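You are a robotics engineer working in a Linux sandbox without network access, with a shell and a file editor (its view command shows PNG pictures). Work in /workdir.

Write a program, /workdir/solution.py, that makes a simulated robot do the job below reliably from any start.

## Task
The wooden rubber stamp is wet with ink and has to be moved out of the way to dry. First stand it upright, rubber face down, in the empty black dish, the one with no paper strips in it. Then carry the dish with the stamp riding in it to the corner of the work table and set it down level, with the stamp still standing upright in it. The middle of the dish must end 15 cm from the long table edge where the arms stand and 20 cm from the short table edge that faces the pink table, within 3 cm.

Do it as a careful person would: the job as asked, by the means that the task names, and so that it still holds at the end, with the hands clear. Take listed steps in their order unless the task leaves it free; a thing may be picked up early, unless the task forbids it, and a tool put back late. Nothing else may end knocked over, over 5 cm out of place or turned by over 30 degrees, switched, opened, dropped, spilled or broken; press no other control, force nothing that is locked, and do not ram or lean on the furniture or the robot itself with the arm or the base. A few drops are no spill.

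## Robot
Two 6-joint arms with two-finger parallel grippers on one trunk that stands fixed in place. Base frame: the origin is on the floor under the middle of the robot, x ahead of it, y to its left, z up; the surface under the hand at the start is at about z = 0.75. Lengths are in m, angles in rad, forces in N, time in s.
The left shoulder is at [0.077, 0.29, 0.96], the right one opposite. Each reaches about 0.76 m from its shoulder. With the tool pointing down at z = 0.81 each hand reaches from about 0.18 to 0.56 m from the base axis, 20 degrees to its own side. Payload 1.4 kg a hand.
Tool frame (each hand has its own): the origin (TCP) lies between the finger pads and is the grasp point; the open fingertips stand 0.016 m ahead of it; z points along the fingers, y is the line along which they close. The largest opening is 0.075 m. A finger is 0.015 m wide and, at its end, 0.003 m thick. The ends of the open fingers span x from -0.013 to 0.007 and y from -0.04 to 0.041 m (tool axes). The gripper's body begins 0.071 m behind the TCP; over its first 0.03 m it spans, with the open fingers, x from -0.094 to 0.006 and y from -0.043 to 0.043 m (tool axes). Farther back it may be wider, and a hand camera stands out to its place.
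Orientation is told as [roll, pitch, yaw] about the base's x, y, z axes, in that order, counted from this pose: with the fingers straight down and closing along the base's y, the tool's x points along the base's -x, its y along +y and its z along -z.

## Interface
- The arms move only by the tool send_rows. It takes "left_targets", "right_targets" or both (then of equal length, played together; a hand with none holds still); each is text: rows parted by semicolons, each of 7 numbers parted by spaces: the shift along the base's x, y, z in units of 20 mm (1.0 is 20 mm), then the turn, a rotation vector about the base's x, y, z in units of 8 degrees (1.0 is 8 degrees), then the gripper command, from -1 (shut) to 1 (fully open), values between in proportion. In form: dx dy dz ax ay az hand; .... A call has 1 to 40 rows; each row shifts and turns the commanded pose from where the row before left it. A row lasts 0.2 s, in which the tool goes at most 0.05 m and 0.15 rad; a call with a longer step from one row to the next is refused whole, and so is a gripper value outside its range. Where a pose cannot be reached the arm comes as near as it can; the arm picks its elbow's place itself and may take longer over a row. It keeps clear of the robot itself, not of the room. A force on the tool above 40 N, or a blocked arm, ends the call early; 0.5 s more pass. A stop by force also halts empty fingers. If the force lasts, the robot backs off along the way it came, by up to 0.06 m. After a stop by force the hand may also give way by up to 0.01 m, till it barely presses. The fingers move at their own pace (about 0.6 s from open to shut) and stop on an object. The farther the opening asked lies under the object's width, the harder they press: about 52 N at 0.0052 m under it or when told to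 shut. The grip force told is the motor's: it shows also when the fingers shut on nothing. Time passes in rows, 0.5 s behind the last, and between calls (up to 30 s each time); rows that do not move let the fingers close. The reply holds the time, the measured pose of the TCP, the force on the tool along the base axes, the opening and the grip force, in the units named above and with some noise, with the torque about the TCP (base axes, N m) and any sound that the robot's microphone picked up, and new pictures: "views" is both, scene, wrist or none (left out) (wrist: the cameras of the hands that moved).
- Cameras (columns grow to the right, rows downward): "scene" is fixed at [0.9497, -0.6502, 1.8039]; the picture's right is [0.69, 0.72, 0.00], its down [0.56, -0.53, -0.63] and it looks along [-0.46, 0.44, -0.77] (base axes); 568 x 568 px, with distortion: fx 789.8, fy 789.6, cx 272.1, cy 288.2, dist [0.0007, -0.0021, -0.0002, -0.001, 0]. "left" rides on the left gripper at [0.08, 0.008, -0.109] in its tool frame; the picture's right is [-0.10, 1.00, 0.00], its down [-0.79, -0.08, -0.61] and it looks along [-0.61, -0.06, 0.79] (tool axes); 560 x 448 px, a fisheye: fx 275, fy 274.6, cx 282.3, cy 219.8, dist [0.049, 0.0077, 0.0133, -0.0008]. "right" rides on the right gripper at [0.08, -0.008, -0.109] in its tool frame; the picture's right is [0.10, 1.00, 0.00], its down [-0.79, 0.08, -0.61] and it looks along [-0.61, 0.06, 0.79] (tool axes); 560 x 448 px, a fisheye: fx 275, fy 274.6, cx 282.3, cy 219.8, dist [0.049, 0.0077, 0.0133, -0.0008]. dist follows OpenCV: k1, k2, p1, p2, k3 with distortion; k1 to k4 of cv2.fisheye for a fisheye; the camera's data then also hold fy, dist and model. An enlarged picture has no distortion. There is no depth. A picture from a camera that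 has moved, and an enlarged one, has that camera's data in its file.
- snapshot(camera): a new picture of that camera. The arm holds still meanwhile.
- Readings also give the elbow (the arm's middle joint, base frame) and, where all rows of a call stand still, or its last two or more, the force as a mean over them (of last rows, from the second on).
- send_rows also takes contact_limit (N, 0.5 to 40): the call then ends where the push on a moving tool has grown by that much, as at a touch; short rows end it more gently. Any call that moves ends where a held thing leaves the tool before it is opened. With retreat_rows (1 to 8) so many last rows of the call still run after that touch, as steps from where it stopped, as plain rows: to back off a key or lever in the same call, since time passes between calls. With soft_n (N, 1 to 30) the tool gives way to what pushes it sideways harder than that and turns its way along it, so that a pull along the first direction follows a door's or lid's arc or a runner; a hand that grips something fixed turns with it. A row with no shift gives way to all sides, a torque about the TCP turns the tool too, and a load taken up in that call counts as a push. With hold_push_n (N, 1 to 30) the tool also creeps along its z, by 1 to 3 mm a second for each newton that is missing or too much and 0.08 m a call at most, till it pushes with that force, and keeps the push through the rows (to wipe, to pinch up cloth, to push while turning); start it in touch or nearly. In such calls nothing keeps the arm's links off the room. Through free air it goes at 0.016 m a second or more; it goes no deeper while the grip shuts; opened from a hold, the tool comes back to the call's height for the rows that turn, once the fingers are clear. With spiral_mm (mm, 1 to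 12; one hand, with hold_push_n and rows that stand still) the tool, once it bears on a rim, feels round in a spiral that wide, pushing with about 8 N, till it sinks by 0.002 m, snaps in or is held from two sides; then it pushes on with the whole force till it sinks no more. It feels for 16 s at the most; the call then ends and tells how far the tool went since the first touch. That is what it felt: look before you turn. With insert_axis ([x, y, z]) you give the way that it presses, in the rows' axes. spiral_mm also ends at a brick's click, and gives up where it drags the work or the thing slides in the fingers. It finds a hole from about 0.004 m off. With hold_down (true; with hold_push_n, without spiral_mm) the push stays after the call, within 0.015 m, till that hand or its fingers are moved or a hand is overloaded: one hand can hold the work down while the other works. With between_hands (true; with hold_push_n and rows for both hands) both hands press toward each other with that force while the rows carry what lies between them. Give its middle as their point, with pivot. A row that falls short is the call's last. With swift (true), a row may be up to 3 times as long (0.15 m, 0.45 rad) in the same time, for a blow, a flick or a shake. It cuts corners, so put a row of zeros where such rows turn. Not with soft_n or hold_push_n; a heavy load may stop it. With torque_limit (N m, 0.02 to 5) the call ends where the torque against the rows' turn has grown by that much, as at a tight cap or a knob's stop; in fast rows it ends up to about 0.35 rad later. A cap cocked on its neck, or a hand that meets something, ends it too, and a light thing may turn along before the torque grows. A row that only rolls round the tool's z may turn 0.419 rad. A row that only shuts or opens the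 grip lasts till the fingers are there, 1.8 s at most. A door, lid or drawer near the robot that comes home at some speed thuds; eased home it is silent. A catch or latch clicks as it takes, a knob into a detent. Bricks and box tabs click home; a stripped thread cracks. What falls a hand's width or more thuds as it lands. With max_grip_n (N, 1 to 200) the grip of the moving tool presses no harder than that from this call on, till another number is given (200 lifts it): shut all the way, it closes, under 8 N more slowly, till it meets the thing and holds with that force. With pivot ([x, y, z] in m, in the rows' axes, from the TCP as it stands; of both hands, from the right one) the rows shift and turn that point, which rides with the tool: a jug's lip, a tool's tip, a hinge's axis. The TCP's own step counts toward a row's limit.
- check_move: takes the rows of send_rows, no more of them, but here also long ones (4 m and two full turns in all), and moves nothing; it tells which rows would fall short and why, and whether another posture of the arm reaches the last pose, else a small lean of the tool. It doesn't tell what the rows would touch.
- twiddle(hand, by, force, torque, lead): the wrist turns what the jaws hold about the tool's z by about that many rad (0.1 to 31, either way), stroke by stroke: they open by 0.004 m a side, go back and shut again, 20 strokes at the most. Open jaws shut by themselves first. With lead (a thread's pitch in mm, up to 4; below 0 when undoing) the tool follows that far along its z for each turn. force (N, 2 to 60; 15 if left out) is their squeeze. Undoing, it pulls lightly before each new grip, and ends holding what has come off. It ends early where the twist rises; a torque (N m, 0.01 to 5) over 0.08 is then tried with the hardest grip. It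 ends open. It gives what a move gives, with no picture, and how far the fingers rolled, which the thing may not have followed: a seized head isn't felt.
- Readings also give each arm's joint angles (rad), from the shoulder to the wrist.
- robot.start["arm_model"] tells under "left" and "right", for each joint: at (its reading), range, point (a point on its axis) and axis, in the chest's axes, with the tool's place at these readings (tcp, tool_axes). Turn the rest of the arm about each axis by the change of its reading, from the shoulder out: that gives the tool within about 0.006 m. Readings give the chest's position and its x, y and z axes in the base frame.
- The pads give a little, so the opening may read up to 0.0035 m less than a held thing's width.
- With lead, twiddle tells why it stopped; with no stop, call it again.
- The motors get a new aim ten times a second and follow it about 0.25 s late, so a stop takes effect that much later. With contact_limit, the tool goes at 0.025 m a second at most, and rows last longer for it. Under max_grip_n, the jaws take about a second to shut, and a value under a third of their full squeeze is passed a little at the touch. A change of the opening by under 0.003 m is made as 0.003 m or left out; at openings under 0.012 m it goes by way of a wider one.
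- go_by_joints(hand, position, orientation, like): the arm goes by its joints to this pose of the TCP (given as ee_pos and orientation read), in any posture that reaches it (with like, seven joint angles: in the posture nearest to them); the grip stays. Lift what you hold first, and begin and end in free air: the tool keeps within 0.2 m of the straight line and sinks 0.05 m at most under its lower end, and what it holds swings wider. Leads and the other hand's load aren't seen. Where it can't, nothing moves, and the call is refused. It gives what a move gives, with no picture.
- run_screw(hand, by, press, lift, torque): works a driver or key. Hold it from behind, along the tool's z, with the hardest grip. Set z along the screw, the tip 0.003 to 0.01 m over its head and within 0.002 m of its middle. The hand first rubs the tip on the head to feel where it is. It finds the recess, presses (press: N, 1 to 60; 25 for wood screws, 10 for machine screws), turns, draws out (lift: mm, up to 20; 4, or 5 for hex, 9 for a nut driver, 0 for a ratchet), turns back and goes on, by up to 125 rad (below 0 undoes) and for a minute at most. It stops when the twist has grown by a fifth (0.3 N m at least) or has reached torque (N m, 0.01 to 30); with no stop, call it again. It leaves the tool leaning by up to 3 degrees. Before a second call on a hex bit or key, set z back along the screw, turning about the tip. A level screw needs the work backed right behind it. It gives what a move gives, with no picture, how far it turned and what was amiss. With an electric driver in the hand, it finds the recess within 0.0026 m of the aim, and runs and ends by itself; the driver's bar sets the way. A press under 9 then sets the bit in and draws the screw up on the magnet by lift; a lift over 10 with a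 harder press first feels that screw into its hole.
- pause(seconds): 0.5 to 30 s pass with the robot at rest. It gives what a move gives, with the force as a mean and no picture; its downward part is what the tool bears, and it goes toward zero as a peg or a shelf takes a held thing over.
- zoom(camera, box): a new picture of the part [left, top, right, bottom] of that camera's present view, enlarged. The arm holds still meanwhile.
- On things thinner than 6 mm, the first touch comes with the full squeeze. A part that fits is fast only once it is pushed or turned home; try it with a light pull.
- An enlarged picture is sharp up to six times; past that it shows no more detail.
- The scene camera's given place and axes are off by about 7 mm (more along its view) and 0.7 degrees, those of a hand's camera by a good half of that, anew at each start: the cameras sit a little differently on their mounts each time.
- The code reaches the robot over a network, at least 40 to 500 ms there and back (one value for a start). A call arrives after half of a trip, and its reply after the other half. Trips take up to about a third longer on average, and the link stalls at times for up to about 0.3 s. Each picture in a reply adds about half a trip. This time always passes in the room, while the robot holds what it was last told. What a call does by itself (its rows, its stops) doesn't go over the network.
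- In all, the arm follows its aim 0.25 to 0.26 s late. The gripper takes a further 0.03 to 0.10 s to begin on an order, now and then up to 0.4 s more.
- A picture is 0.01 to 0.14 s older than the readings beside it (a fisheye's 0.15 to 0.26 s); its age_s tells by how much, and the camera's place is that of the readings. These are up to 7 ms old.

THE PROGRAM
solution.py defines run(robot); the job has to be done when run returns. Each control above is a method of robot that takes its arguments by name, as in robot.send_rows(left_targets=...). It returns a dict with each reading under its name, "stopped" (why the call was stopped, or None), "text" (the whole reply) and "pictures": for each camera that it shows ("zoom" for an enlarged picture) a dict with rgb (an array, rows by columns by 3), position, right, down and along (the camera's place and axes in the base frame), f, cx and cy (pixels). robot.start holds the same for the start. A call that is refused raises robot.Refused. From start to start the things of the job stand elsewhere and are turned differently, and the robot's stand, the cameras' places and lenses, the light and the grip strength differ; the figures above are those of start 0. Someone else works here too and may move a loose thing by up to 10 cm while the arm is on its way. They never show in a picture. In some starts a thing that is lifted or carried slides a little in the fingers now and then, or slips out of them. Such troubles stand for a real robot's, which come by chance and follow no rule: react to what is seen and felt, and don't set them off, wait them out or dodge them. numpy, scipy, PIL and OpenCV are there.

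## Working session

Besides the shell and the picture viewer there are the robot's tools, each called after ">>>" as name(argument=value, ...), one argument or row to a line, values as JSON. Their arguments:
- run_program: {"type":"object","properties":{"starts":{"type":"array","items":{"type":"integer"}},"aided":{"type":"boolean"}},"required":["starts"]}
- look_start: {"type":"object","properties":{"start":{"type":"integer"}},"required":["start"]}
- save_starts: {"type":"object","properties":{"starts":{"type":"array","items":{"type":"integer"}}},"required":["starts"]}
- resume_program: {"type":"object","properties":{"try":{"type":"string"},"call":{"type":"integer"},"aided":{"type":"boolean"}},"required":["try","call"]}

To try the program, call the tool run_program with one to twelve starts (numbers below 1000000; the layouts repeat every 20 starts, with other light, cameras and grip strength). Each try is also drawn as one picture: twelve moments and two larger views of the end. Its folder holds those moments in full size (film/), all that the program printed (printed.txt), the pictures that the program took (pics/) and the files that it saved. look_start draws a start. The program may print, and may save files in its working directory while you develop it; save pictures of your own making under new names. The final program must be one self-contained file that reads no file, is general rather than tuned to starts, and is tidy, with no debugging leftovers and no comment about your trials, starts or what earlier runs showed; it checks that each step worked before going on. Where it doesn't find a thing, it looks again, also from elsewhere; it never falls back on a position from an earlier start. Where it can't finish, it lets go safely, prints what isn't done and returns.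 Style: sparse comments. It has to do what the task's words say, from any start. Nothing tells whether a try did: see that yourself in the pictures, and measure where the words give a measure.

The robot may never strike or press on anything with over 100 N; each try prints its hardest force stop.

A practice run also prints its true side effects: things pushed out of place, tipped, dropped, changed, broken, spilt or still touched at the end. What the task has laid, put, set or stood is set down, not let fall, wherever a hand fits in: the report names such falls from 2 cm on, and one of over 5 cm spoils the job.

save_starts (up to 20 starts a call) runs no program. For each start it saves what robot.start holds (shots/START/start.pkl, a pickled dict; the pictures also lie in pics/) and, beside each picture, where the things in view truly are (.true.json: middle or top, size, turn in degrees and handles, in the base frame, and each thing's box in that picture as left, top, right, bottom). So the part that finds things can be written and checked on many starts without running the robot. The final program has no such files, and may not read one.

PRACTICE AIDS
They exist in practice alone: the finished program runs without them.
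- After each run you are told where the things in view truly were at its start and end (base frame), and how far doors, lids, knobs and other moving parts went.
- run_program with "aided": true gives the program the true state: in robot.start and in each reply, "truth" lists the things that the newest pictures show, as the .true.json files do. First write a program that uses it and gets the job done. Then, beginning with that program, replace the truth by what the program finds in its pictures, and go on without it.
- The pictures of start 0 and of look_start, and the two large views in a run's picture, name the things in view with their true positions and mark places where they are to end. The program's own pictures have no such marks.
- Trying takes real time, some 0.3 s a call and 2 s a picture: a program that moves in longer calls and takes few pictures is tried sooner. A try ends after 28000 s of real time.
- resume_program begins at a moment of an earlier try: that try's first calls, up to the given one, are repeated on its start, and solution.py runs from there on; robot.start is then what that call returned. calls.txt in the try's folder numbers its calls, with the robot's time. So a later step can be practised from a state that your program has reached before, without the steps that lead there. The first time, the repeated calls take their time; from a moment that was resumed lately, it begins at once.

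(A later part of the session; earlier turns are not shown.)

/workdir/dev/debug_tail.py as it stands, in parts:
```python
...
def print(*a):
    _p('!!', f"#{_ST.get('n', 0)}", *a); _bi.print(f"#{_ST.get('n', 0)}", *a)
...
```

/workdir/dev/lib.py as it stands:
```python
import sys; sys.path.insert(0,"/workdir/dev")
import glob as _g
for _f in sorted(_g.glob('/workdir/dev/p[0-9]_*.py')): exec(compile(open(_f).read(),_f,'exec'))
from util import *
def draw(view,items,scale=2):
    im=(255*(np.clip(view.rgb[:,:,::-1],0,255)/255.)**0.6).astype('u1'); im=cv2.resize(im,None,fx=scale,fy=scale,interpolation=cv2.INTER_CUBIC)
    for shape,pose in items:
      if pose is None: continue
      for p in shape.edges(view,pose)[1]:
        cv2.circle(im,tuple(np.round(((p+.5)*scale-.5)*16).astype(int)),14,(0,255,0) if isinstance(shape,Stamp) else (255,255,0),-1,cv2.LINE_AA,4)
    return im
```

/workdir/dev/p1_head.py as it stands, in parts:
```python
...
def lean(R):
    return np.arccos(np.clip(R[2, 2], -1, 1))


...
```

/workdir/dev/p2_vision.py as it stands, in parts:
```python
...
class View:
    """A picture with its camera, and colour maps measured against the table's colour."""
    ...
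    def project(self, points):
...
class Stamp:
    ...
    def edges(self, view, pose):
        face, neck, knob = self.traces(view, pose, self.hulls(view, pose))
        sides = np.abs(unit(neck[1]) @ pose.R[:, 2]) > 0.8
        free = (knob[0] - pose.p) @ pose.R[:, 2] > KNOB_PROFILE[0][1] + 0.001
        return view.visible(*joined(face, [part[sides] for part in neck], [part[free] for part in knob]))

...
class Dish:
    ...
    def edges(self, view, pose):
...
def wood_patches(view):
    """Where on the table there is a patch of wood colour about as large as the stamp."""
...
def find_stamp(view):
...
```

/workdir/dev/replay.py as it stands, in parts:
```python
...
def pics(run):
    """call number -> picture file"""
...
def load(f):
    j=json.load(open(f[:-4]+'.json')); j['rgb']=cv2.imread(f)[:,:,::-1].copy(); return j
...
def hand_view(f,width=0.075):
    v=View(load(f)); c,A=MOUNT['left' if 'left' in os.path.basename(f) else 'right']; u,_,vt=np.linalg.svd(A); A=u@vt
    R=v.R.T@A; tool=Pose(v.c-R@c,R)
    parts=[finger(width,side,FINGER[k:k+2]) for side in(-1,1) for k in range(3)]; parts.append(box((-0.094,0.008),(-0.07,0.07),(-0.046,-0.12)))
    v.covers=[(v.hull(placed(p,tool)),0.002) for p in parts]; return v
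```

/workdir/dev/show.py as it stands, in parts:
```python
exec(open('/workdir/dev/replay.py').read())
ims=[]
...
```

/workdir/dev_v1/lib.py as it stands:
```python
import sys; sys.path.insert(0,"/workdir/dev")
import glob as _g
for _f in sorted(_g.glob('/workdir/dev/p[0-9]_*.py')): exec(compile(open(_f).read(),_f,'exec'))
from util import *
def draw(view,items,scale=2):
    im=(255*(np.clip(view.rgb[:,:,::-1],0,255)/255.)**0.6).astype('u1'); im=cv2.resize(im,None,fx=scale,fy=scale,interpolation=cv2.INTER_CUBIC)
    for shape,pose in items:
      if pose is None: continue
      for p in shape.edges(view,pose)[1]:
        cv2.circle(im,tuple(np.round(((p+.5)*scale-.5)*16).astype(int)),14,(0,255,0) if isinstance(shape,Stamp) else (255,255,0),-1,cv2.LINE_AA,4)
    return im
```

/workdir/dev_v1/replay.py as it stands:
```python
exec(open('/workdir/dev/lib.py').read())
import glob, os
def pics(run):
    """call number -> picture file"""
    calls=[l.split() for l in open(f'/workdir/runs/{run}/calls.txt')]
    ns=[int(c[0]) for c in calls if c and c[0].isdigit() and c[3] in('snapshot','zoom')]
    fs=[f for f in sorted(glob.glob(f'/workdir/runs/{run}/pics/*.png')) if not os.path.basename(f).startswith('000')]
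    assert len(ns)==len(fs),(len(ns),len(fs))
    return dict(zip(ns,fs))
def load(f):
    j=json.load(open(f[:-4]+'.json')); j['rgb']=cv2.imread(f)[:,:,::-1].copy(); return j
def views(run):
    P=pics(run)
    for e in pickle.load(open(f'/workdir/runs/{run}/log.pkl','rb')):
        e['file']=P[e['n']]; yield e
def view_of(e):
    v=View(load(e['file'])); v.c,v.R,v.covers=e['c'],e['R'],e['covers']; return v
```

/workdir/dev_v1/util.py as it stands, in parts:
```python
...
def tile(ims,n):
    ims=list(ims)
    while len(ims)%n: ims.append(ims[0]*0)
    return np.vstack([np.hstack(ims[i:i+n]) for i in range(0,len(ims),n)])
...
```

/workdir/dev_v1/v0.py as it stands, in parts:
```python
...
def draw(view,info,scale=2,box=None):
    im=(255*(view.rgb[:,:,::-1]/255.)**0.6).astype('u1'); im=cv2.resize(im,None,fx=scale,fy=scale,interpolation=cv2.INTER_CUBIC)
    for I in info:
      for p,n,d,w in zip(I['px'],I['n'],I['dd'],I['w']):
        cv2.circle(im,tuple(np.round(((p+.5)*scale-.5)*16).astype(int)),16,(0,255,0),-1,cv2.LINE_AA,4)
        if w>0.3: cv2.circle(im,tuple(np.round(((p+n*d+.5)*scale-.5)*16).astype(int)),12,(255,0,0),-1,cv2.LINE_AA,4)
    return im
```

View /workdir/runs/021_start131/film.png

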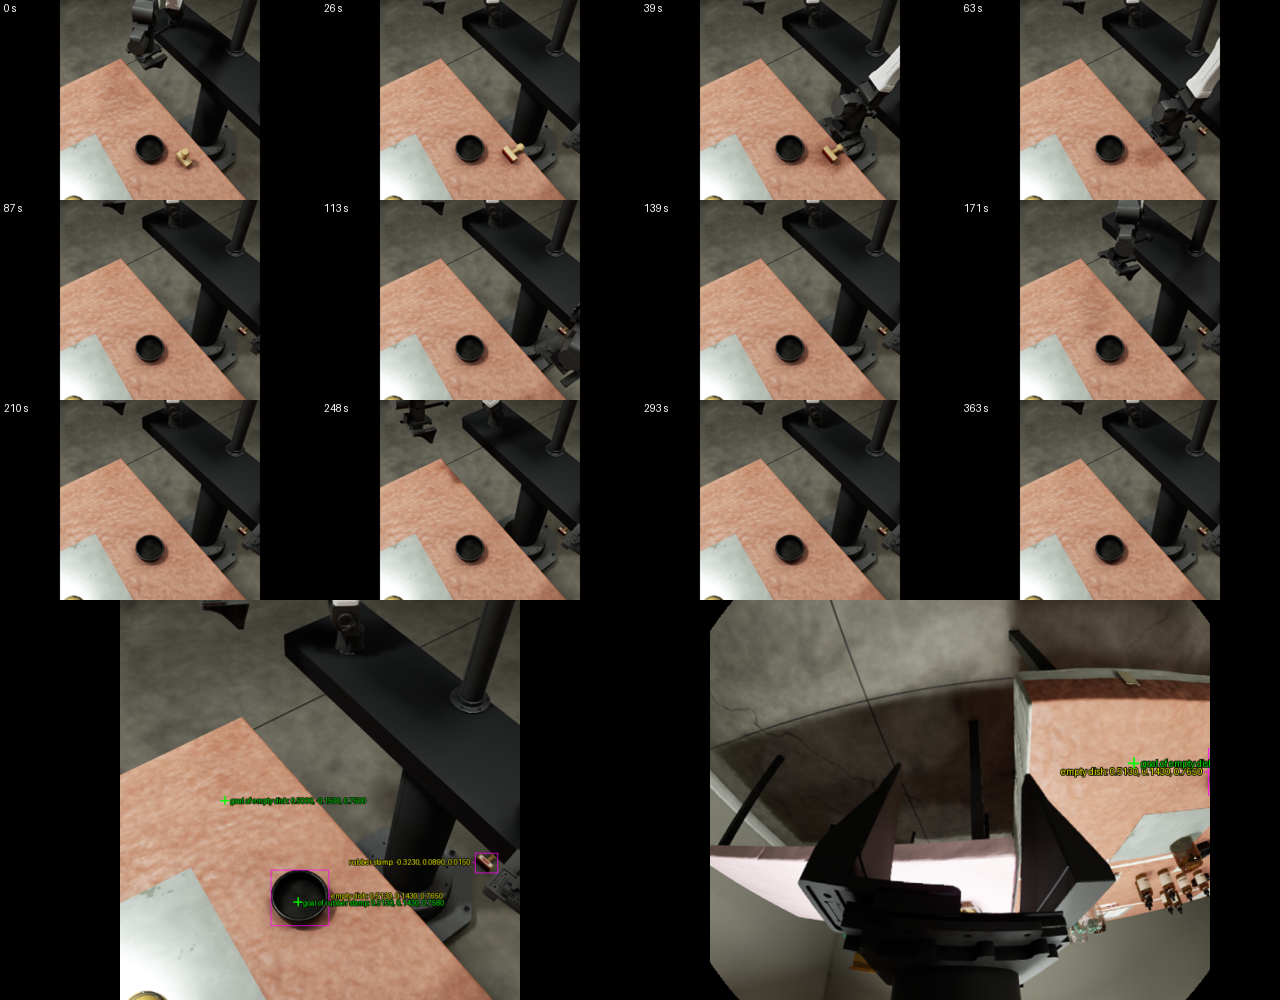

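```bash
cd /workdir; for r in 123 132 136; do echo == $r; grep -B9 'Looking again: the .* left the tool' runs/021_start$r/debug.txt | grep -v 'skew' | cut -c1-215 | sed 's/stopped in row.*measured one//'; done
```

```text
== 123
      #64 107.9 l d[0. 0. 0.] a[0. 0. 0.] -> [567.4 187.1 841.1] F[-6.7, 2.1, -0.8] w0.0459  
      #65 109.6 l d[  1.8  -1.1 -22.7] a[-0.  -0.3  3. ] -> [570.6 186.8 822.5] F[-8.0, 2.2, 0.9] w0.0459  
      #66 110.8 l d[-1.4 -0.8 -4.1] a[0.2 0.5 0.2] -> [569.4 186.6 817.4] F[-5.5, 1.9, 1.3] w0.0459  
      #67 113.5 l d[0. 0. 0.] a[0. 0. 0.] -> [569.1 186.  815.3] F[-3.3, 1.2, -0.4] w0.0289  
      #68 115.1 l d[0. 0. 0.] a[0. 0. 0.] -> [569.2 186.  815.3] F[-2.9, 1.0, -0.1] w0.0289  
      #69 118.4 l d[ 0.   0.  45.3] a[0. 0. 0.] -> [565.  187.9 846.9] F[-1.1, 0.2, -2.1] w0.0289  
      #70 120.5 l d[0. 0. 0.] a[0. 0. 0.] -> [565.9 187.6 850.5] F[-1.8, 1.9, -2.0] w0.0281  
    dangle #71 guess [[540.8 155.4 797.3] y45 t[-31.5  24.3]] -> [[541.1 138.5 813.3] y31 t[-43.5  24.8] q0.48] stamp=[0.565, 0.175, 0.826]y-9t40 dish=[0.563, 0.141, 0.765]y16t0
      #72 123.0 l d[ 0.  0. 17.] a[0. 0. 0.] -> [566.6 186.4 872.7] F[7.2, -2.0, 1.9] w0.0035  
!! #72 Looking again: the left arm .
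--
    see_dish #192: [[510.6 -15.  751.4] y-0 t[-0.2 -0.3] q0.87] stamp=[0.51, -0.01, 0.794]y7t1 dish=[0.511, -0.016, 0.765]y42t1
    held_dish #192: [[13.4 47.7 23.6] y-141 t[ -0.8 -32.8]] 
      #193 292.6 r d[ 0.  0. 22.] a[0. 0. 0.] -> [529.2 -59.2 782.2] F[0.8, 0.8, -3.4] w0.0057  
      #194 294.3 r d[ 5.9  2.9 17.8] a[ 0.7 -1.7  0.1] -> [527.9 -63.6 789.4] F[2.6, 1.6, -4.0] w0.0057  
      #195 295.9 r d[ 7.2  7.3 10.6] a[ 1.8 -1.9  0.4] -> [532.4 -59.3 796.1] F[-0.3, -0.4, -4.8] w0.0057  
      #196 297.0 r d[2.7 3.  3.9] a[ 1.  -0.5  0.1] -> [536.1 -56.1 801.3] F[-1.1, -0.3, -5.2] w0.0057  
    see_dish #197: [[511.6 -17.9 773. ] y-0 t[-2.5 -2.9] q0.89] stamp=[0.51, -0.011, 0.813]y8t4 dish=[0.512, -0.018, 0.784]y42t4
    held_dish #197: [[15.6 45.1 24. ] y-142 t[ -4.  -32.1]] 
      #198 300.0 r d[ 13.9 -82.7  -2.1] a[  2.7   2.8 -11.1] -> [ 559.7 -118.5  816.9] F[-0.7, -0.8, 0.5] w0.0  
!! #198 Looking again: the right arm .
--
< take_dish #221: ([[530.6 -59.1 751.4] y-0 t[-0.  0.]], [[532.4 -53.1 758.9] y-3 t[ 0.3 -0.9]]) 
    see_dish #222: [[527.7 -61.  751.8] y-0 t[ 0.8 -0.6] q0.73] stamp=[0.527, -0.055, 0.794]y4t0 dish=[0.527, -0.061, 0.765]y39t0
    held_dish #222: [[ 8.9 47.3 24.6] y178 t[  0.2 -23.9]] 
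      #223 338.9 r d[ 0.  0. 22.] a[0. 0. 0.] -> [ 519.9 -110.5  781. ] F[1.1, 0.1, -2.8] w0.0057  
      #224 340.6 r d[ 3.9  2.  18.3] a[ 0.5 -1.2  0.1] -> [ 514.3 -113.4  791.8] F[2.3, 0.2, -4.3] w0.0054  
      #225 342.1 r d[9.5 4.9 7.5] a[ 1.2 -2.5  0.1] -> [ 525.6 -108.9  801.7] F[3.2, 1.2, -3.2] w0.0054  
    see_dish #226: [[530.1 -60.3 770.2] y-1 t[-1.   0.4] q0.79] stamp=[0.527, -0.055, 0.814]y6t3 dish=[0.527, -0.062, 0.785]y40t3
    held_dish #226: [[11.  48.4 30.2] y178 t[ -1.6 -25. ]] 
      #227 344.5 r d[ 27.3 -78.7   2.4] a[ 1.1 -0.9 14.8] -> [ 553.  -168.7  812.2] F[-0.9, 0.9, -1.6] w0.0  
!! #227 Looking again: the right arm .
== 132
      #41 71.5 l d[2.7 0.9 5.4] a[ 0.  -0.6  0.1] -> [534.8 208.6 798.3] F[6.9, 0.6, -1.2] w0.075  
    see_stamp #42: [[521.1 141.  767.1] y171 t[-56.6   9.1] q0.94] stamp=[0.521, 0.186, 0.765]y172t90 dish=[0.515, 0.071, 0.765]y-165t0
      #43 74.6 l d[0. 0. 0.] a[0. 0. 0.] -> [533.8 208.8 796.9] F[0.7, 0.3, -1.1] w0.0459  
      #44 76.4 l d[ -1.7   0.2 -23.4] a[-0.5 -0.2  0.2] -> [534.5 209.5 778.6] F[3.3, 0.1, 0.3] w0.0459  
      #45 77.6 l d[-2.4 -0.5 -5.1] a[-0.1  0.8  0.1] -> [534.2 208.7 778.6] F[2.3, 0.5, 0.1] w0.0459  
      #46 78.8 l d[-2.1  0.3 -5.1] a[ 0.   0.6 -0.1] -> [533.  209.4 774.9] F[1.0, -0.5, 0.4] w0.0459  
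      #47 81.7 l d[0. 0. 0.] a[0. 0. 0.] -> [531.1 208.7 773.2] F[-4.6, -0.6, 1.2] w0.0286  
      #48 83.3 l d[0. 0. 0.] a[0. 0. 0.] -> [531.1 208.7 773.2] F[-4.6, 0.7, 1.2] w0.0286  
      #49 88.0 l d[ 0.   0.  50.6] a[0. 0. 0.] -> [527.8 209.6 813.1] F[-0.5, 0.6, 0.0] w0.0  
!! #49 Looking again: the left arm .
--
      #161 281.9 r d[0. 0. 0.] a[0. 0. 0.] -> [505.9 -98.  792.5] F[2.1, 1.3, 0.6] w0.0459  
      #162 283.6 r d[  0.   -1.3 -20.1] a[ 0.  -0.7  0.2] -> [503.9 -99.5 769.9] F[3.1, 1.5, 0.4] w0.0459  
      #163 284.8 r d[2.  0.2 2.5] a[ 0.1 -0.6  0.3] -> [504.8 -99.3 770.8] F[3.4, 1.9, -1.0] w0.0459  
      #164 287.6 r d[0. 0. 0.] a[0. 0. 0.] -> [506.7 -99.7 773.5] F[2.7, 1.5, 0.4] w0.0288  
      #165 289.1 r d[0. 0. 0.] a[0. 0. 0.] -> [506.7 -99.8 773.5] F[1.5, 1.5, 0.1] w0.0288  
      #166 292.6 r d[ 0.   0.  47.9] a[0. 0. 0.] -> [ 504.6 -100.9  812.5] F[2.7, 0.8, -2.0] w0.0288  
      #167 294.1 r d[0. 0. 0.] a[0. 0. 0.] -> [ 507.  -100.2  817.6] F[-2.1, 0.1, -1.4] w0.028  
    dangle #168 guess [[473.5 -72.5 763.6] y52 t[25.4 30.7]] -> [[469.8 -66.6 767. ] y52 t[30.3 34.9] q0.83] stamp=[0.486, -0.094, 0.792]y54t47 dish=[0.516, 0.071, 0.765]y-165t0
      #169 297.6 r d[ 0.   0.  36.3] a[0. 0. 0.] -> [524.8 -93.5 859. ] F[5.5, 1.9, 0.6] w0.0006  
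!! #169 Looking again: the right arm .
== 136
< take_dish #123: ([[561.6 114.3 747.5] y0 t[-0. -0.]], [[557.9 108.8 754.2] y-6 t[0.1 0.6]]) 
    see_dish #124: [[560.4 116.5 747. ] y0 t[0.  0.2] q0.82] stamp=[0.556, 0.109, 0.794]y-9t1 dish=[0.56, 0.115, 0.765]y102t1
    held_dish #124: [[  9.3 -46.6  27.8] y173 t[  0.6 -24.2]] 
      #125 167.4 l d[ 0.  0. 22.] a[0. 0. 0.] -> [554.9 166.3 779.8] F[0.2, 0.7, -3.0] w0.0058  
      #126 169.0 l d[ 7.4 -2.9 17.9] a[-0.5 -1.8 -0.1] -> [558.  167.  793.3] F[-1.5, -0.6, -3.9] w0.0058  
      #127 170.2 l d[ 4.3 -3.6  4.4] a[-1.1 -1.7 -0.3] -> [563.4 164.8 800.1] F[6.2, -1.3, -2.4] w0.0058  
    see_dish #128: [[563.9 115.7 767.6] y1 t[ 1.7 -1. ] q0.82] stamp=[0.557, 0.111, 0.815]y-9t3 dish=[0.562, 0.118, 0.787]y103t3
    held_dish #128: [[  8.7 -48.7  31.9] y173 t[  1.8 -23.7]] 
      #129 172.9 l d[-66.9 -55.9   0.5] a[-1.4  1.  11.7] -> [510.  111.1 811.2] F[0.4, 1.0, -0.5] w0.0  
!! #129 Looking again: the left arm .
```

```bash
cd /workdir; for r in 134 138 123; do echo == $r; awk '/PREPARED/{f=1} f' runs/021_start$r/debug.txt | grep  '^> move_stamp\|dangle\|survey_from\|survey_by\|!!\|^> stand_st\|^> put_st' | cut -c1-255 | head -22; done; awk '/PREPARED/{f=1} f' runs/021_start126/debug.txt | grep 'stamp #\|survey\|!!' | head -24 | cut -c1-220
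```

```text
== 134
!! #56 PREPARED dish stamp=[0.512, 0.011, 0.783]y25t66 dish=[0.496, 0.044, 0.765]y72t0
    survey_from_afar #58: ([[487.6  45.3 750. ] y0 t[0. 0.]], [[489.9  43.9 769.1] y25 t[46.8 21.9]], [ 432.8 -153.6  750. ]) stamp=[0.512, 0.011, 0.783]y25t66 dish=[0.496, 0.044, 0.765]y72t0
> move_stamp_aside #58 [[487.6  45.3 750. ] y0 t[0. 0.]] [[489.9  43.9 769.1] y25 t[46.8 21.9]] Grip(4.22 left y-65 p30 s0) [489.9  43.9 769.1]
    dangle #75 guess [[498.2  22.5 763.3] y26 t[36.4 16.2]] -> [[493.7  32.9 772.9] y27 t[43.5 19.5] q0.82] stamp=[0.508, 0.013, 0.788]y26t56 dish=[0.496, 0.044, 0.765]y72t0
> put_stamp_down #76 [[65.4  1.2 13.5] y90 t[  0.9 -57. ]] 0.7529 [[487.6  45.3 750. ] y0 t[0. 0.]] [489.9  43.9 769.1]
    survey_from_afar #98: ([[487.6  45.3 750. ] y0 t[0. 0.]], [[547.9 167.1 765.5] y62 t[26.  50.3]], [ 432.9 -153.6  750. ]) stamp=[0.585, 0.147, 0.765]y61t89 dish=[0.496, 0.044, 0.765]y72t0
> move_stamp_aside #98 [[487.6  45.3 750. ] y0 t[0. 0.]] [[547.9 167.1 765.5] y62 t[26.  50.3]] Grip(6.33 left y-27 p30 s0) [547.9 167.1 765.5]
    dangle #112 guess [[563.9 149.6 754.4] y62 t[19.2 34.8]] -> [[554.9 156.3 770.2] y61 t[25.7 42.5] q0.90] stamp=[0.582, 0.147, 0.785]y60t62 dish=[0.496, 0.044, 0.765]y72t0
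> put_stamp_down #113 [[62.3  1.6  8.5] y92 t[  2.  -57.2]] 0.7503 [[487.6  45.3 750. ] y0 t[0. 0.]] [547.9 167.1 765.5]
    survey_from_afar #135: ([[487.6  45.3 750. ] y0 t[0. 0.]], [[484.4 261.7 774.2] y66 t[22.7 51.9]], [ 433.  -153.6  750. ]) stamp=[0.524, 0.243, 0.765]y69t90 dish=[0.496, 0.044, 0.765]y72t0
> move_stamp_aside #135 [[487.6  45.3 750. ] y0 t[0. 0.]] [[484.4 261.7 774.2] y66 t[22.7 51.9]] Grip(6.12 left y-24 p10 s0) [484.4 261.7 774.2]
    dangle #151 guess [[502.8 246.5 755.7] y69 t[14.7 37. ]] -> [[494.2 251.2 774.5] y69 t[19.3 45.4] q0.96] stamp=[0.523, 0.242, 0.793]y68t61 dish=[0.496, 0.044, 0.765]y72t0
> put_stamp_down #152 [[56.6  1.4 26.9] y90 t[  1.3 -53.1]] 0.7483 [[487.6  45.3 750. ] y0 t[0. 0.]] [484.4 261.7 774.2]
    survey_from_afar #175: ([[487.6  45.3 750. ] y0 t[0. 0.]], [[477.4 351.7 750.5] y81 t[-0.4  0.8]], [ 433.  -153.6  750. ]) stamp=[0.484, 0.347, 0.789]y82t0 dish=[0.496, 0.044, 0.765]y72t0
> stand_stamp #175 [[487.6  45.3 750. ] y0 t[0. 0.]] [[477.4 351.7 750.5] y81 t[-0.4  0.8]] Grip(0.06 left y19 p25 s0) Grip(0.04 right y24 p25 s1)
    survey_from_afar #221: ([[487.6  45.3 750. ] y0 t[0. 0.]], [[487.6  48.3 755.8] y24 t[-0.9  0.9]], [ 432.9 -153.6  750. ]) stamp=[0.497, 0.047, 0.794]y25t0 dish=[0.496, 0.044, 0.765]y72t0
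    survey_from_afar #265: ([[ 434.1 -158.3  750. ] y0 t[0. 0.]], [[ 435.4 -155.3  755.7] y3 t[-1.   0.7]], [ 432.7 -153.6  750. ]) stamp=[0.447, -0.153, 0.794]y4t0 dish=[0.445, -0.157, 0.765]y52t0
    survey_by_hand #269: ([[ 442.5 -157.   750. ] y-0 t[-0.  0.]], [[ 446.7 -152.6  754.1] y6 t[1.  0.2]], [ 444.1 -149.2  750. ]) stamp=[0.447, -0.153, 0.794]y4t0 dish=[0.445, -0.157, 0.765]y52t0
!! #269 Done: the stamp stands in the dish, and the dish at the corner.
== 138
!! #31 PREPARED rim stamp=[0.412, 0.222, 0.774]y85t110 dish=[0.38, 0.095, 0.765]y47t0
    survey_from_afar #34: ([[399.6  95.  750. ] y0 t[0. 0.]], [[427.4 181.8 787.7] y-96 t[-53.5   4.6]], [ 466. -146.  750.]) stamp=[0.412, 0.222, 0.774]y85t110 dish=[0.38, 0.095, 0.765]y47t0
> move_stamp_aside #34 [[399.6  95.  750. ] y0 t[0. 0.]] [[427.4 181.8 787.7] y-96 t[-53.5   4.6]] Grip(4.33 left y-95 p40 s0) [427.4 181.8 787.7]
    dangle #51 guess [[400.3 205.3 767.7] y92 t[-39.8   1.5]] -> [[397.7 203.2 773.5] y94 t[-41.6   4.1] q0.67] stamp=[0.405, 0.227, 0.803]y-88t47 dish=[0.38, 0.095, 0.765]y47t0
> put_stamp_down #52 [[-11.2  -1.1  68.8] y-3 t[-1.1  7.1]] 0.7447 [[399.6  95.  750. ] y0 t[0. 0.]] [427.4 181.8 787.7]
    survey_from_afar #78: ([[390.  170.1 750. ] y0 t[0. 0.]], [[499.3 165.5 750.7] y105 t[-0.8 -1. ]], [ 466.  -146.2  750. ]) stamp=[0.483, 0.168, 0.789]y-75t0 dish=[0.369, 0.171, 0.765]y47t0
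> stand_stamp #78 [[390.  170.1 750. ] y0 t[0. 0.]] [[499.3 165.5 750.7] y105 t[-0.8 -1. ]] Grip(0.22 left y7 p15 s0) Grip(0.16 right y55 p35 s1)
    survey_from_afar #117: ([[390.1 170.1 750. ] y0 t[0. 0.]], [[385.9 175.1 755.4] y51 t[-0.8 -0.2]], [ 465.9 -146.1  750. ]) stamp=[0.366, 0.177, 0.794]y-129t0 dish=[0.369, 0.171, 0.765]y47t0
    survey_from_afar #167: ([[ 482.5 -142.5  750. ] y0 t[0. 0.]], [[ 481.6 -136.3  755.5] y19 t[-1.6 -0.3]], [ 466. -146.  750.]) stamp=[0.468, -0.138, 0.794]y-161t0 dish=[0.469, -0.145, 0.765]y15t0
    survey_by_hand #171: ([[ 466.3 -144.1  750. ] y-0 t[-0.  0.]], [[ 467.2 -136.2  757.2] y19 t[ 0.5 -1.1]], [ 444.7 -148.8  750. ]) stamp=[0.468, -0.138, 0.794]y-161t0 dish=[0.469, -0.145, 0.765]y15t0
    survey_from_afar #211: ([[ 464.7 -147.5  750. ] y0 t[0. 0.]], [[ 463.4 -141.1  755.5] y17 t[-1.7 -0.3]], [ 466.  -146.1  750. ]) stamp=[0.45, -0.143, 0.794]y-162t0 dish=[0.45, -0.15, 0.765]y13t0
    survey_by_hand #215: ([[ 447.  -149.1  750. ] y-0 t[-0. -0.]], [[ 446.9 -141.2  758.1] y17 t[ 0.5 -0.3]], [ 443.7 -147.9  750. ]) stamp=[0.45, -0.143, 0.794]y-162t0 dish=[0.45, -0.15, 0.765]y13t0
!! #215 Done: the stamp stands in the dish, and the dish at the corner.
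== 123
!! #45 PREPARED dish stamp=[0.569, 0.172, 0.793]y-11t39 dish=[0.563, 0.141, 0.765]y16t0
    survey_from_afar #47: ([[560.8 151.4 750. ] y0 t[0. 0.]], [[562.3 157.9 764.7] y169 t[-35.9   7.3]], [ 544.7 -136.   750. ]) stamp=[0.569, 0.172, 0.793]y-11t39 dish=[0.563, 0.141, 0.765]y16t0
!! #47 Looking again: no hand can take the stamp.
    survey_from_afar #49: ([[560.8 151.4 750. ] y0 t[0. 0.]], [[563.4 159.4 764.4] y169 t[-32.8   5. ]], [ 544.7 -136.   750. ]) stamp=[0.569, 0.172, 0.793]y-11t39 dish=[0.563, 0.141, 0.765]y16t0
!! #49 Looking again: no hand can take the stamp.
    survey_from_afar #51: ([[560.8 151.4 750. ] y0 t[0. 0.]], [[563.3 159.4 764.3] y169 t[-32.8   5.2]], [ 544.8 -136.   750. ]) stamp=[0.569, 0.172, 0.793]y-11t39 dish=[0.563, 0.141, 0.765]y16t0
    survey_by_hand #55: ([[559.1 137.  750. ] y0 t[ 0. -0.]], [[532.2 149.7 798.1] y38 t[-30.6  48.3]], [ 541.6 -150.   750. ]) stamp=[0.569, 0.172, 0.793]y-11t39 dish=[0.563, 0.141, 0.765]y16t0
> move_stamp_aside #55 [[559.1 137.  750. ] y0 t[ 0. -0.]] [[532.2 149.7 798.1] y38 t[-30.6  48.3]] Grip(7.55 left y32 p20 s0) [532.2 149.7 798.1]
    dangle #71 guess [[540.8 155.4 797.3] y45 t[-31.5  24.3]] -> [[541.1 138.5 813.3] y31 t[-43.5  24.8] q0.48] stamp=[0.565, 0.175, 0.826]y-9t40 dish=[0.563, 0.141, 0.765]y16t0
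!! #72 Looking again: the left arm stopped in row 3 (left hand): the held thing left the tool; the commanded pose is now the measured one.
!! #94 While letting go: the support is not felt.
    survey_from_afar #99: ([[560.4 151.9 750. ] y0 t[0. 0.]], [[591.3 231.7 750.2] y-6 t[0.1 0.2]], [ 544.8 -136.   750. ]) stamp=[0.594, 0.222, 0.789]y-5t0 dish=[0.563, 0.141, 0.765]y16t0
> stand_stamp #99 [[560.4 151.9 750. ] y0 t[0. 0.]] [[591.3 231.7 750.2] y-6 t[0.1 0.2]] Grip(0.06 left y-7 p25 s0) Grip(0.01 left y-17 p25 s1)
    survey_from_afar #139: ([[560.5 151.9 750. ] y0 t[0. 0.]], [[561.1 155.8 755.4] y163 t[-0.4  0.7]], [ 544.7 -136.   750. ]) stamp=[0.564, 0.146, 0.794]y-17t0 dish=[0.563, 0.141, 0.765]y16t0
    survey_from_afar #178: ([[510.   -0.5 750. ] y0 t[0. 0.]], [[509.1   3.7 755.6] y2 t[-0.6  0.9]], [ 544.7 -136.   750. ]) stamp=[0.512, -0.006, 0.794]y3t0 dish=[0.512, -0.012, 0.765]y36t0
!! #198 Looking again: the right arm stopped in row 8 (right hand): the held thing left the tool; the commanded pose is now the measured one.
    survey_from_afar #204: ([[528.7 -46.7 750. ] y0 t[0. 0.]], [[528.9 -42.4 755.6] y-0 t[-0.7  0.8]], [ 544.8 -136.   750. ]) stamp=[0.531, -0.053, 0.794]y0t0 dish=[0.531, -0.058, 0.765]y34t0
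!! #227 Looking again: the right arm stopped in row 7 (right hand): the held thing left the tool; the commanded pose is now the measured one.
    survey_from_afar #233: ([[531.3 -86.  750. ] y0 t[0. 0.]], [[530.3 -81.  755.6] y10 t[-0.8  0.7]], [ 544.7 -136.   750. ]) stamp=[0.533, -0.091, 0.794]y11t0 dish=[0.533, -0.098, 0.765]y46t0
    survey_by_hand #237: ([[530.3 -99.4 750. ] y0 t[-0. -0.]], [[531.2 -92.7 760.1] y8 t[ 1.4 -2.7]], [ 543.1 -150.   750. ]) stamp=[0.533, -0.091, 0.794]y11t0 dish=[0.533, -0.098, 0.765]y46t0
    survey_from_afar #277: ([[ 549.3 -134.4  750. ] y0 t[0. 0.]], [[ 548.8 -129.3  755.6] y6 t[-0.8  0.7]], [ 544.7 -136.   750. ]) stamp=[0.551, -0.14, 0.794]y7t0 dish=[0.551, -0.146, 0.765]y41t0
    survey_by_hand #281: ([[ 547.2 -148.4  750. ] y-0 t[-0.  0.]], [[ 549.4 -141.4  756.7] y5 t[ 0.8 -1.7]], [ 544.6 -149.5  750. ]) stamp=[0.551, -0.14, 0.794]y7t0 dish=[0.551, -0.146, 0.765]y41t0
!! #52 PREPARED dish stamp=[0.495, 0.066, 0.784]y47t64 dish=[0.522, 0.039, 0.765]y-48t0
    find_stamp #54: [[517.7  37.1 756.7] y-100 t[-34.9 -34.6] q0.64] 
    find_stamp #55: [[517.8  37.1 756.9] y-100 t[-34.9 -34.7] q0.63] 
    survey_from_afar #55: ([[527.   33.3 750. ] y0 t[0. 0.]], [[541.7  35.6 784.1] y-100 t[-34.9 -34.6]], [ 552.1 -199.6  750. ]) stamp=[0.495, 0.066, 0.784]y47t64 dish=[0.522, 0.039, 0.765]y-48t0
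> take_fallen_stamp #55 [[541.7  35.6 784.1] y-100 t[-34.9 -34.6]] Grip(0.07 left y-45 p20 s0)
    see_stamp #58: [[517.   46.8 765.3] y-94 t[-32.9 -36.8] q0.46] stamp=[0.495, 0.066, 0.784]y47t64 dish=[0.522, 0.039, 0.765]y-48t0
    see_stamp #61: None stamp=[0.495, 0.066, 0.784]y47t64 dish=[0.522, 0.039, 0.765]y-48t0
!! #61 Looking again: the stamp is not where it was.
    find_stamp #66: [[517.4  37.1 756.5] y-100 t[-35.  -34.6] q0.64] 
    find_stamp #67: [[518.1  37.1 757.1] y-100 t[-34.9 -34.7] q0.64] 
    survey_from_afar #67: ([[527.   33.4 750. ] y0 t[0. 0.]], [[541.8  35.7 784.2] y-100 t[-34.9 -34.7]], [ 552.3 -199.6  750. ]) stamp=[0.495, 0.066, 0.784]y47t64 dish=[0.522, 0.039, 0.765]y-48t0
> take_fallen_stamp #67 [[541.8  35.7 784.2] y-100 t[-34.9 -34.7]] Grip(0.37 left y-45 p20 s0)
    see_stamp #70: [[502.8  40.6 757.7] y-110 t[-38.1 -24.4] q0.54] stamp=[0.495, 0.066, 0.784]y47t64 dish=[0.522, 0.039, 0.765]y-48t0
    see_stamp #73: [[508.9  46.2 762.5] y-98 t[-35.5 -30.9] q0.54] stamp=[0.495, 0.066, 0.784]y47t64 dish=[0.522, 0.039, 0.765]y-48t0
    see_stamp #75: None stamp=[0.495, 0.066, 0.784]y47t64 dish=[0.522, 0.039, 0.765]y-48t0
!! #75 Looking again: the stamp is not where it was.
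    find_stamp #80: [[517.6  37.1 756.6] y-100 t[-34.9 -34.5] q0.64] 
    find_stamp #81: [[517.7  37.1 756.8] y-100 t[-34.9 -34.7] q0.64] 
    survey_from_afar #81: ([[527.   33.4 750. ] y0 t[0. 0.]], [[541.6  35.7 784.1] y-100 t[-34.9 -34.5]], [ 552.2 -199.6  750. ]) stamp=[0.495, 0.066, 0.784]y47t64 dish=[0.522, 0.039, 0.765]y-48t0
    find_stamp #85: [[440.2  73.  808.1] y-162 t[-0.9 54.8] q0.71] 
    survey_by_hand #85: ([[520.4  45.3 750. ] y0 t[ 0. -0.]], [[436.8  71.8 813.4] y-162 t[-0.8 54.4]], [ 554.  -190.9  750. ]) stamp=[0.495, 0.066, 0.784]y47t64 dish=[0.522, 0.039, 0.765]y-48t0
> take_fallen_stamp #85 [[436.8  71.8 813.4] y-162 t[-0.8 54.4]] Grip(7.87 left y1 p10 s0)
    see_stamp #88: [[439.1  78.7 810.2] y169 t[ 6.3 53.7] q0.70] stamp=[0.495, 0.066, 0.784]y47t64 dish=[0.522, 0.039, 0.765]y-48t0
    see_stamp #91: [[442.6  75.8 809. ] y-168 t[ 3.2 53.8] q0.67] stamp=[0.495, 0.066, 0.784]y47t64 dish=[0.522, 0.039, 0.765]y-48t0
```

```bash
cd /workdir; cat > /tmp/a.py <<'E'
exec(open('/workdir/dev/replay.py').read())
P=pics('021_start126'); ims=[]
for n in (54,58,84,88):
    n=max(k for k in P if k<=n); f=P[n]
    v=View(load(f)) if 'zoom' in f else hand_view(f); st=find_stamp(v)
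    print(f,st and (st.p.round(3),np.degrees(lean(st.R)).round(),round(st.quality,2),len(Stamp().edges(v,st)[0])),[p.round() for p in wood_patches(v)])
    a=draw(v,[(Stamp(),st)],2); b=cv2.resize(cv2.cvtColor((v.wood*255).astype('u1'),cv2.COLOR_GRAY2BGR),None,fx=2,fy=2)
    u=np.clip((v.project(st.p+st.R[:,2]*.035)*2).astype(int),200,690); h=200
    ims+=[x[u[1]-h:u[1]+h,u[0]-h:u[0]+h] for x in(a,b)]
P=pics('021_start138')
for n in (37,43,51,77):
    n=max(k for k in P if k<=n); ims.append(cv2.resize(cv2.imread(P[n]),(400,400)))
cv2.imwrite('/workdir/pics/a.png',tile(ims,4))
E
python3 /tmp/a.py; awk '/PREPARED/{f=1} f' runs/021_start138/debug.txt | sed -n 5,48p | cut -c1-200
```

```text
/workdir/runs/021_start126/pics/067_zoom.png (array([0.518, 0.037, 0.757]), np.float64(59.0), np.float64(0.64), 126) [array([364., 235.])]
/workdir/runs/021_start126/pics/072_left.png (array([0.463, 0.085, 0.799]), np.float64(113.0), np.float64(0.7), 95) [array([265., 109.])]
/workdir/runs/021_start126/pics/104_left.png (array([0.444, 0.076, 0.806]), np.float64(107.0), np.float64(0.71), 89) [array([317., 156.]), array([ 44., 221.])]
/workdir/runs/021_start126/pics/109_left.png (array([0.468, 0.09 , 0.768]), np.float64(110.0), np.float64(0.65), 90) [array([280., 138.])]
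> move_stamp_aside #34 [[399.6  95.  750. ] y0 t[0. 0.]] [[427.4 181.8 787.7] y-96 t[-53.5   4.6]] Grip(4.33 left y-95 p40 s0) [427.4 181.8 787.7]
> take_fallen_stamp #34 [[427.4 181.8 787.7] y-96 t[-53.5   4.6]] Grip(4.33 left y-95 p40 s0)
      #35 61.1 l d[ 153.6 -161.9 -120. ] a[ -23.1  -27.6 -107.7] -> [437.4 274.5 858.5] F[-0.2, 0.2, 0.3] w0.075  
      #36 62.6 l d[0. 0. 0.] a[0. 0. 0.] -> [437.3 274.4 858.4] F[-1.1, 1.4, 0.5] w0.075  
    see_stamp #37: [[402.  180.4 782.9] y-97 t[-52.5   1.1] q0.93] stamp=[0.412, 0.222, 0.774]y85t110 dish=[0.38, 0.095, 0.765]y47t0
      #38 65.8 l d[-33.9 -29.4 -50.6] a[-0.5 -0.1  3.2] -> [402.4 246.5 803.1] F[4.5, 2.0, -1.2] w0.075  
      #39 67.0 l d[ 1.  -1.5  4.7] a[-0.1 -0.7  0.7] -> [404.8 244.1 807.6] F[3.3, 1.9, -1.0] w0.075  
    see_stamp #40: [[406.  186.2 782.3] y-100 t[-54.2   2.1] q0.89] stamp=[0.412, 0.222, 0.774]y85t110 dish=[0.38, 0.095, 0.765]y47t0
      #41 68.8 l d[  3.8   8.6 -15.4] a[ 0.3  0.1 -1.3] -> [407.4 248.3 798.1] F[-2.5, -1.3, 0.7] w0.075  
      #42 70.0 l d[ 1.2  4.4 -5.9] a[0.4 0.4 0.4] -> [408.2 251.7 791.8] F[-4.2, -1.6, 0.6] w0.075  
    see_stamp #43: [[406.6 187.8 781.7] y-102 t[-54.4   2.1] q0.90] stamp=[0.412, 0.222, 0.774]y85t110 dish=[0.38, 0.095, 0.765]y47t0
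      #44 73.3 l d[0. 0. 0.] a[0. 0. 0.] -> [409.4 251.8 791.8] F[-2.0, -0.6, 0.6] w0.046  
      #45 75.3 l d[ -0.2   2.7 -24.5] a[0.3 0.1 0. ] -> [412.6 253.6 770. ] F[0.1, -0.5, 1.8] w0.046  
      #46 76.5 l d[-3.4  0.9 -2.7] a[ 0.3  0.5 -0.1] -> [408.5 254.9 765.8] F[0.5, -0.4, 0.5] w0.046  
      #47 79.2 l d[0. 0. 0.] a[0. 0. 0.] -> [408.  255.1 765.3] F[-0.6, -1.1, 1.2] w0.029  
      #48 80.8 l d[0. 0. 0.] a[0. 0. 0.] -> [407.8 254.8 765.3] F[-0.5, -0.4, 1.3] w0.029  
      #49 85.0 l d[ 0.  0. 63.] a[0. 0. 0.] -> [403.  255.4 819.2] F[-0.7, -0.3, -2.9] w0.029  
      #50 86.6 l d[0. 0. 0.] a[0. 0. 0.] -> [402.4 255.6 819.3] F[0.0, -0.2, -1.9] w0.0283  
    dangle #51 guess [[400.3 205.3 767.7] y92 t[-39.8   1.5]] -> [[397.7 203.2 773.5] y94 t[-41.6   4.1] q0.67] stamp=[0.405, 0.227, 0.803]y-88t47 dish=[0.38, 0.095, 0.765]y47t0
      #52 88.8 l d[ 0.   0.  37.9] a[0. 0. 0.] -> [402.9 255.3 857.5] F[0.6, 1.1, -3.0] w0.0283  
< take_fallen_stamp #52: ([[-11.2  -1.1  68.8] y-3 t[-1.1  7.1]], 0.7447) 
> put_stamp_down #52 [[-11.2  -1.1  68.8] y-3 t[-1.1  7.1]] 0.7447 [[399.6  95.  750. ] y0 t[0. 0.]] [427.4 181.8 787.7]
      #54 90.9 l d[ 14.5 -14.6   3.9] a[9.4 0.5 2.7] -> [416.1 241.3 861.8] F[0.4, 0.5, -1.6] w0.0283  
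      #55 92.4 l d[ 16.3 -16.4   1.8] a[9.3 0.7 2.5] -> [434.1 228.  870.9] F[-2.2, 1.1, -0.7] w0.0283  
      #56 94.0 l d[ 13.8 -19.9  -7.2] a[9.2 1.4 3.1] -> [449.3 207.  863.6] F[-7.0, 3.0, -1.1] w0.0283  
      #57 95.6 l d[ 14.6 -16.3  -1.9] a[9.6 0.6 2.9] -> [464.1 191.9 861.9] F[-4.2, 1.7, -1.2] w0.0283  
      #58 97.1 l d[ 16.4 -19.1  -4.2] a[9.8 0.6 2.8] -> [480.8 172.4 855.6] F[-10.1, 4.5, -1.6] w0.0283  
      #59 98.8 l d[ -0.3   0.4 -26.9] a[-0.1 -0.1 -0.2] -> [481.8 171.6 833.2] F[3.5, -0.7, 0.4] w0.0283  
      #60 99.9 l d[-1.3  1.2 -4.5] a[-0.   0.2 -0.2] -> [479.9 173.1 826.6] F[4.0, -1.7, 1.4] w0.0283  
> lower #60 0.0140
      #61 101.1 l d[ 0.  0. -3.] a[0. 0. 0.] -> [480.8 172.6 825.7] F[0.2, 0.3, 1.1] w0.0283  
      #62 102.2 l d[ 0.  0. -3.] a[0. 0. 0.] -> [480.8 172.4 824.9] F[2.1, -0.5, 2.5] w0.0283  
      #63 103.4 l d[ 0.  0. -3.] a[0. 0. 0.] -> [480.9 172.5 824.7] F[2.7, -1.2, 2.7] w0.0283  
      #64 104.6 l d[ 0.  0. -3.] a[0. 0. 0.] -> [481.2 172.7 824.4] F[1.7, -0.6, 4.8] w0.0283  
      #65 105.8 l d[ 0.  0. -3.] a[0. 0. 0.] -> [481.4 173.1 823.9] F[2.0, -2.5, 4.9] w0.0283  
      #66 106.9 l d[ 0.  0. -3.] a[0. 0. 0.] -> [481.4 172.9 823.6] F[3.7, -1.8, 7.1] w0.0283  
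      #67 108.1 l d[ 0.  0. -3.] a[0. 0. 0.] -> [481.6 173.1 823.4] F[2.9, -1.4, 7.7] w0.0283  
      #68 109.2 l d[ 0.  0. -3.] a[0. 0. 0.] -> [481.5 172.9 823.3] F[4.4, -1.9, 8.3] w0.0283  
      #69 110.4 l d[ 0.  0. -3.] a[0. 0. 0.] -> [481.6 173.2 823.2] F[4.6, -3.3, 9.7] w0.0283  
      #70 111.5 l d[ 0.  0. -3.] a[0. 0. 0.] -> [481.7 173.2 823. ] F[3.2, -2.7, 9.0] w0.0283  
      #71 112.7 l d[ 0.  0. -3.] a[0. 0. 0.] -> [481.9 173.8 822.7] F[0.4, -1.6, 10.5] w0.0283  
< lower #71: None 
      #72 114.6 l d[0. 0. 0.] a[0. 0. 0.] -> [478.4 174.4 795.9] F[-2.1, 0.5, 1.0] w0.075  
      #73 116.6 l d[ 0.  0. 45.] a[0. 0. 0.] -> [476.6 175.1 828.9] F[0.0, -0.7, -1.9] w0.075  
```

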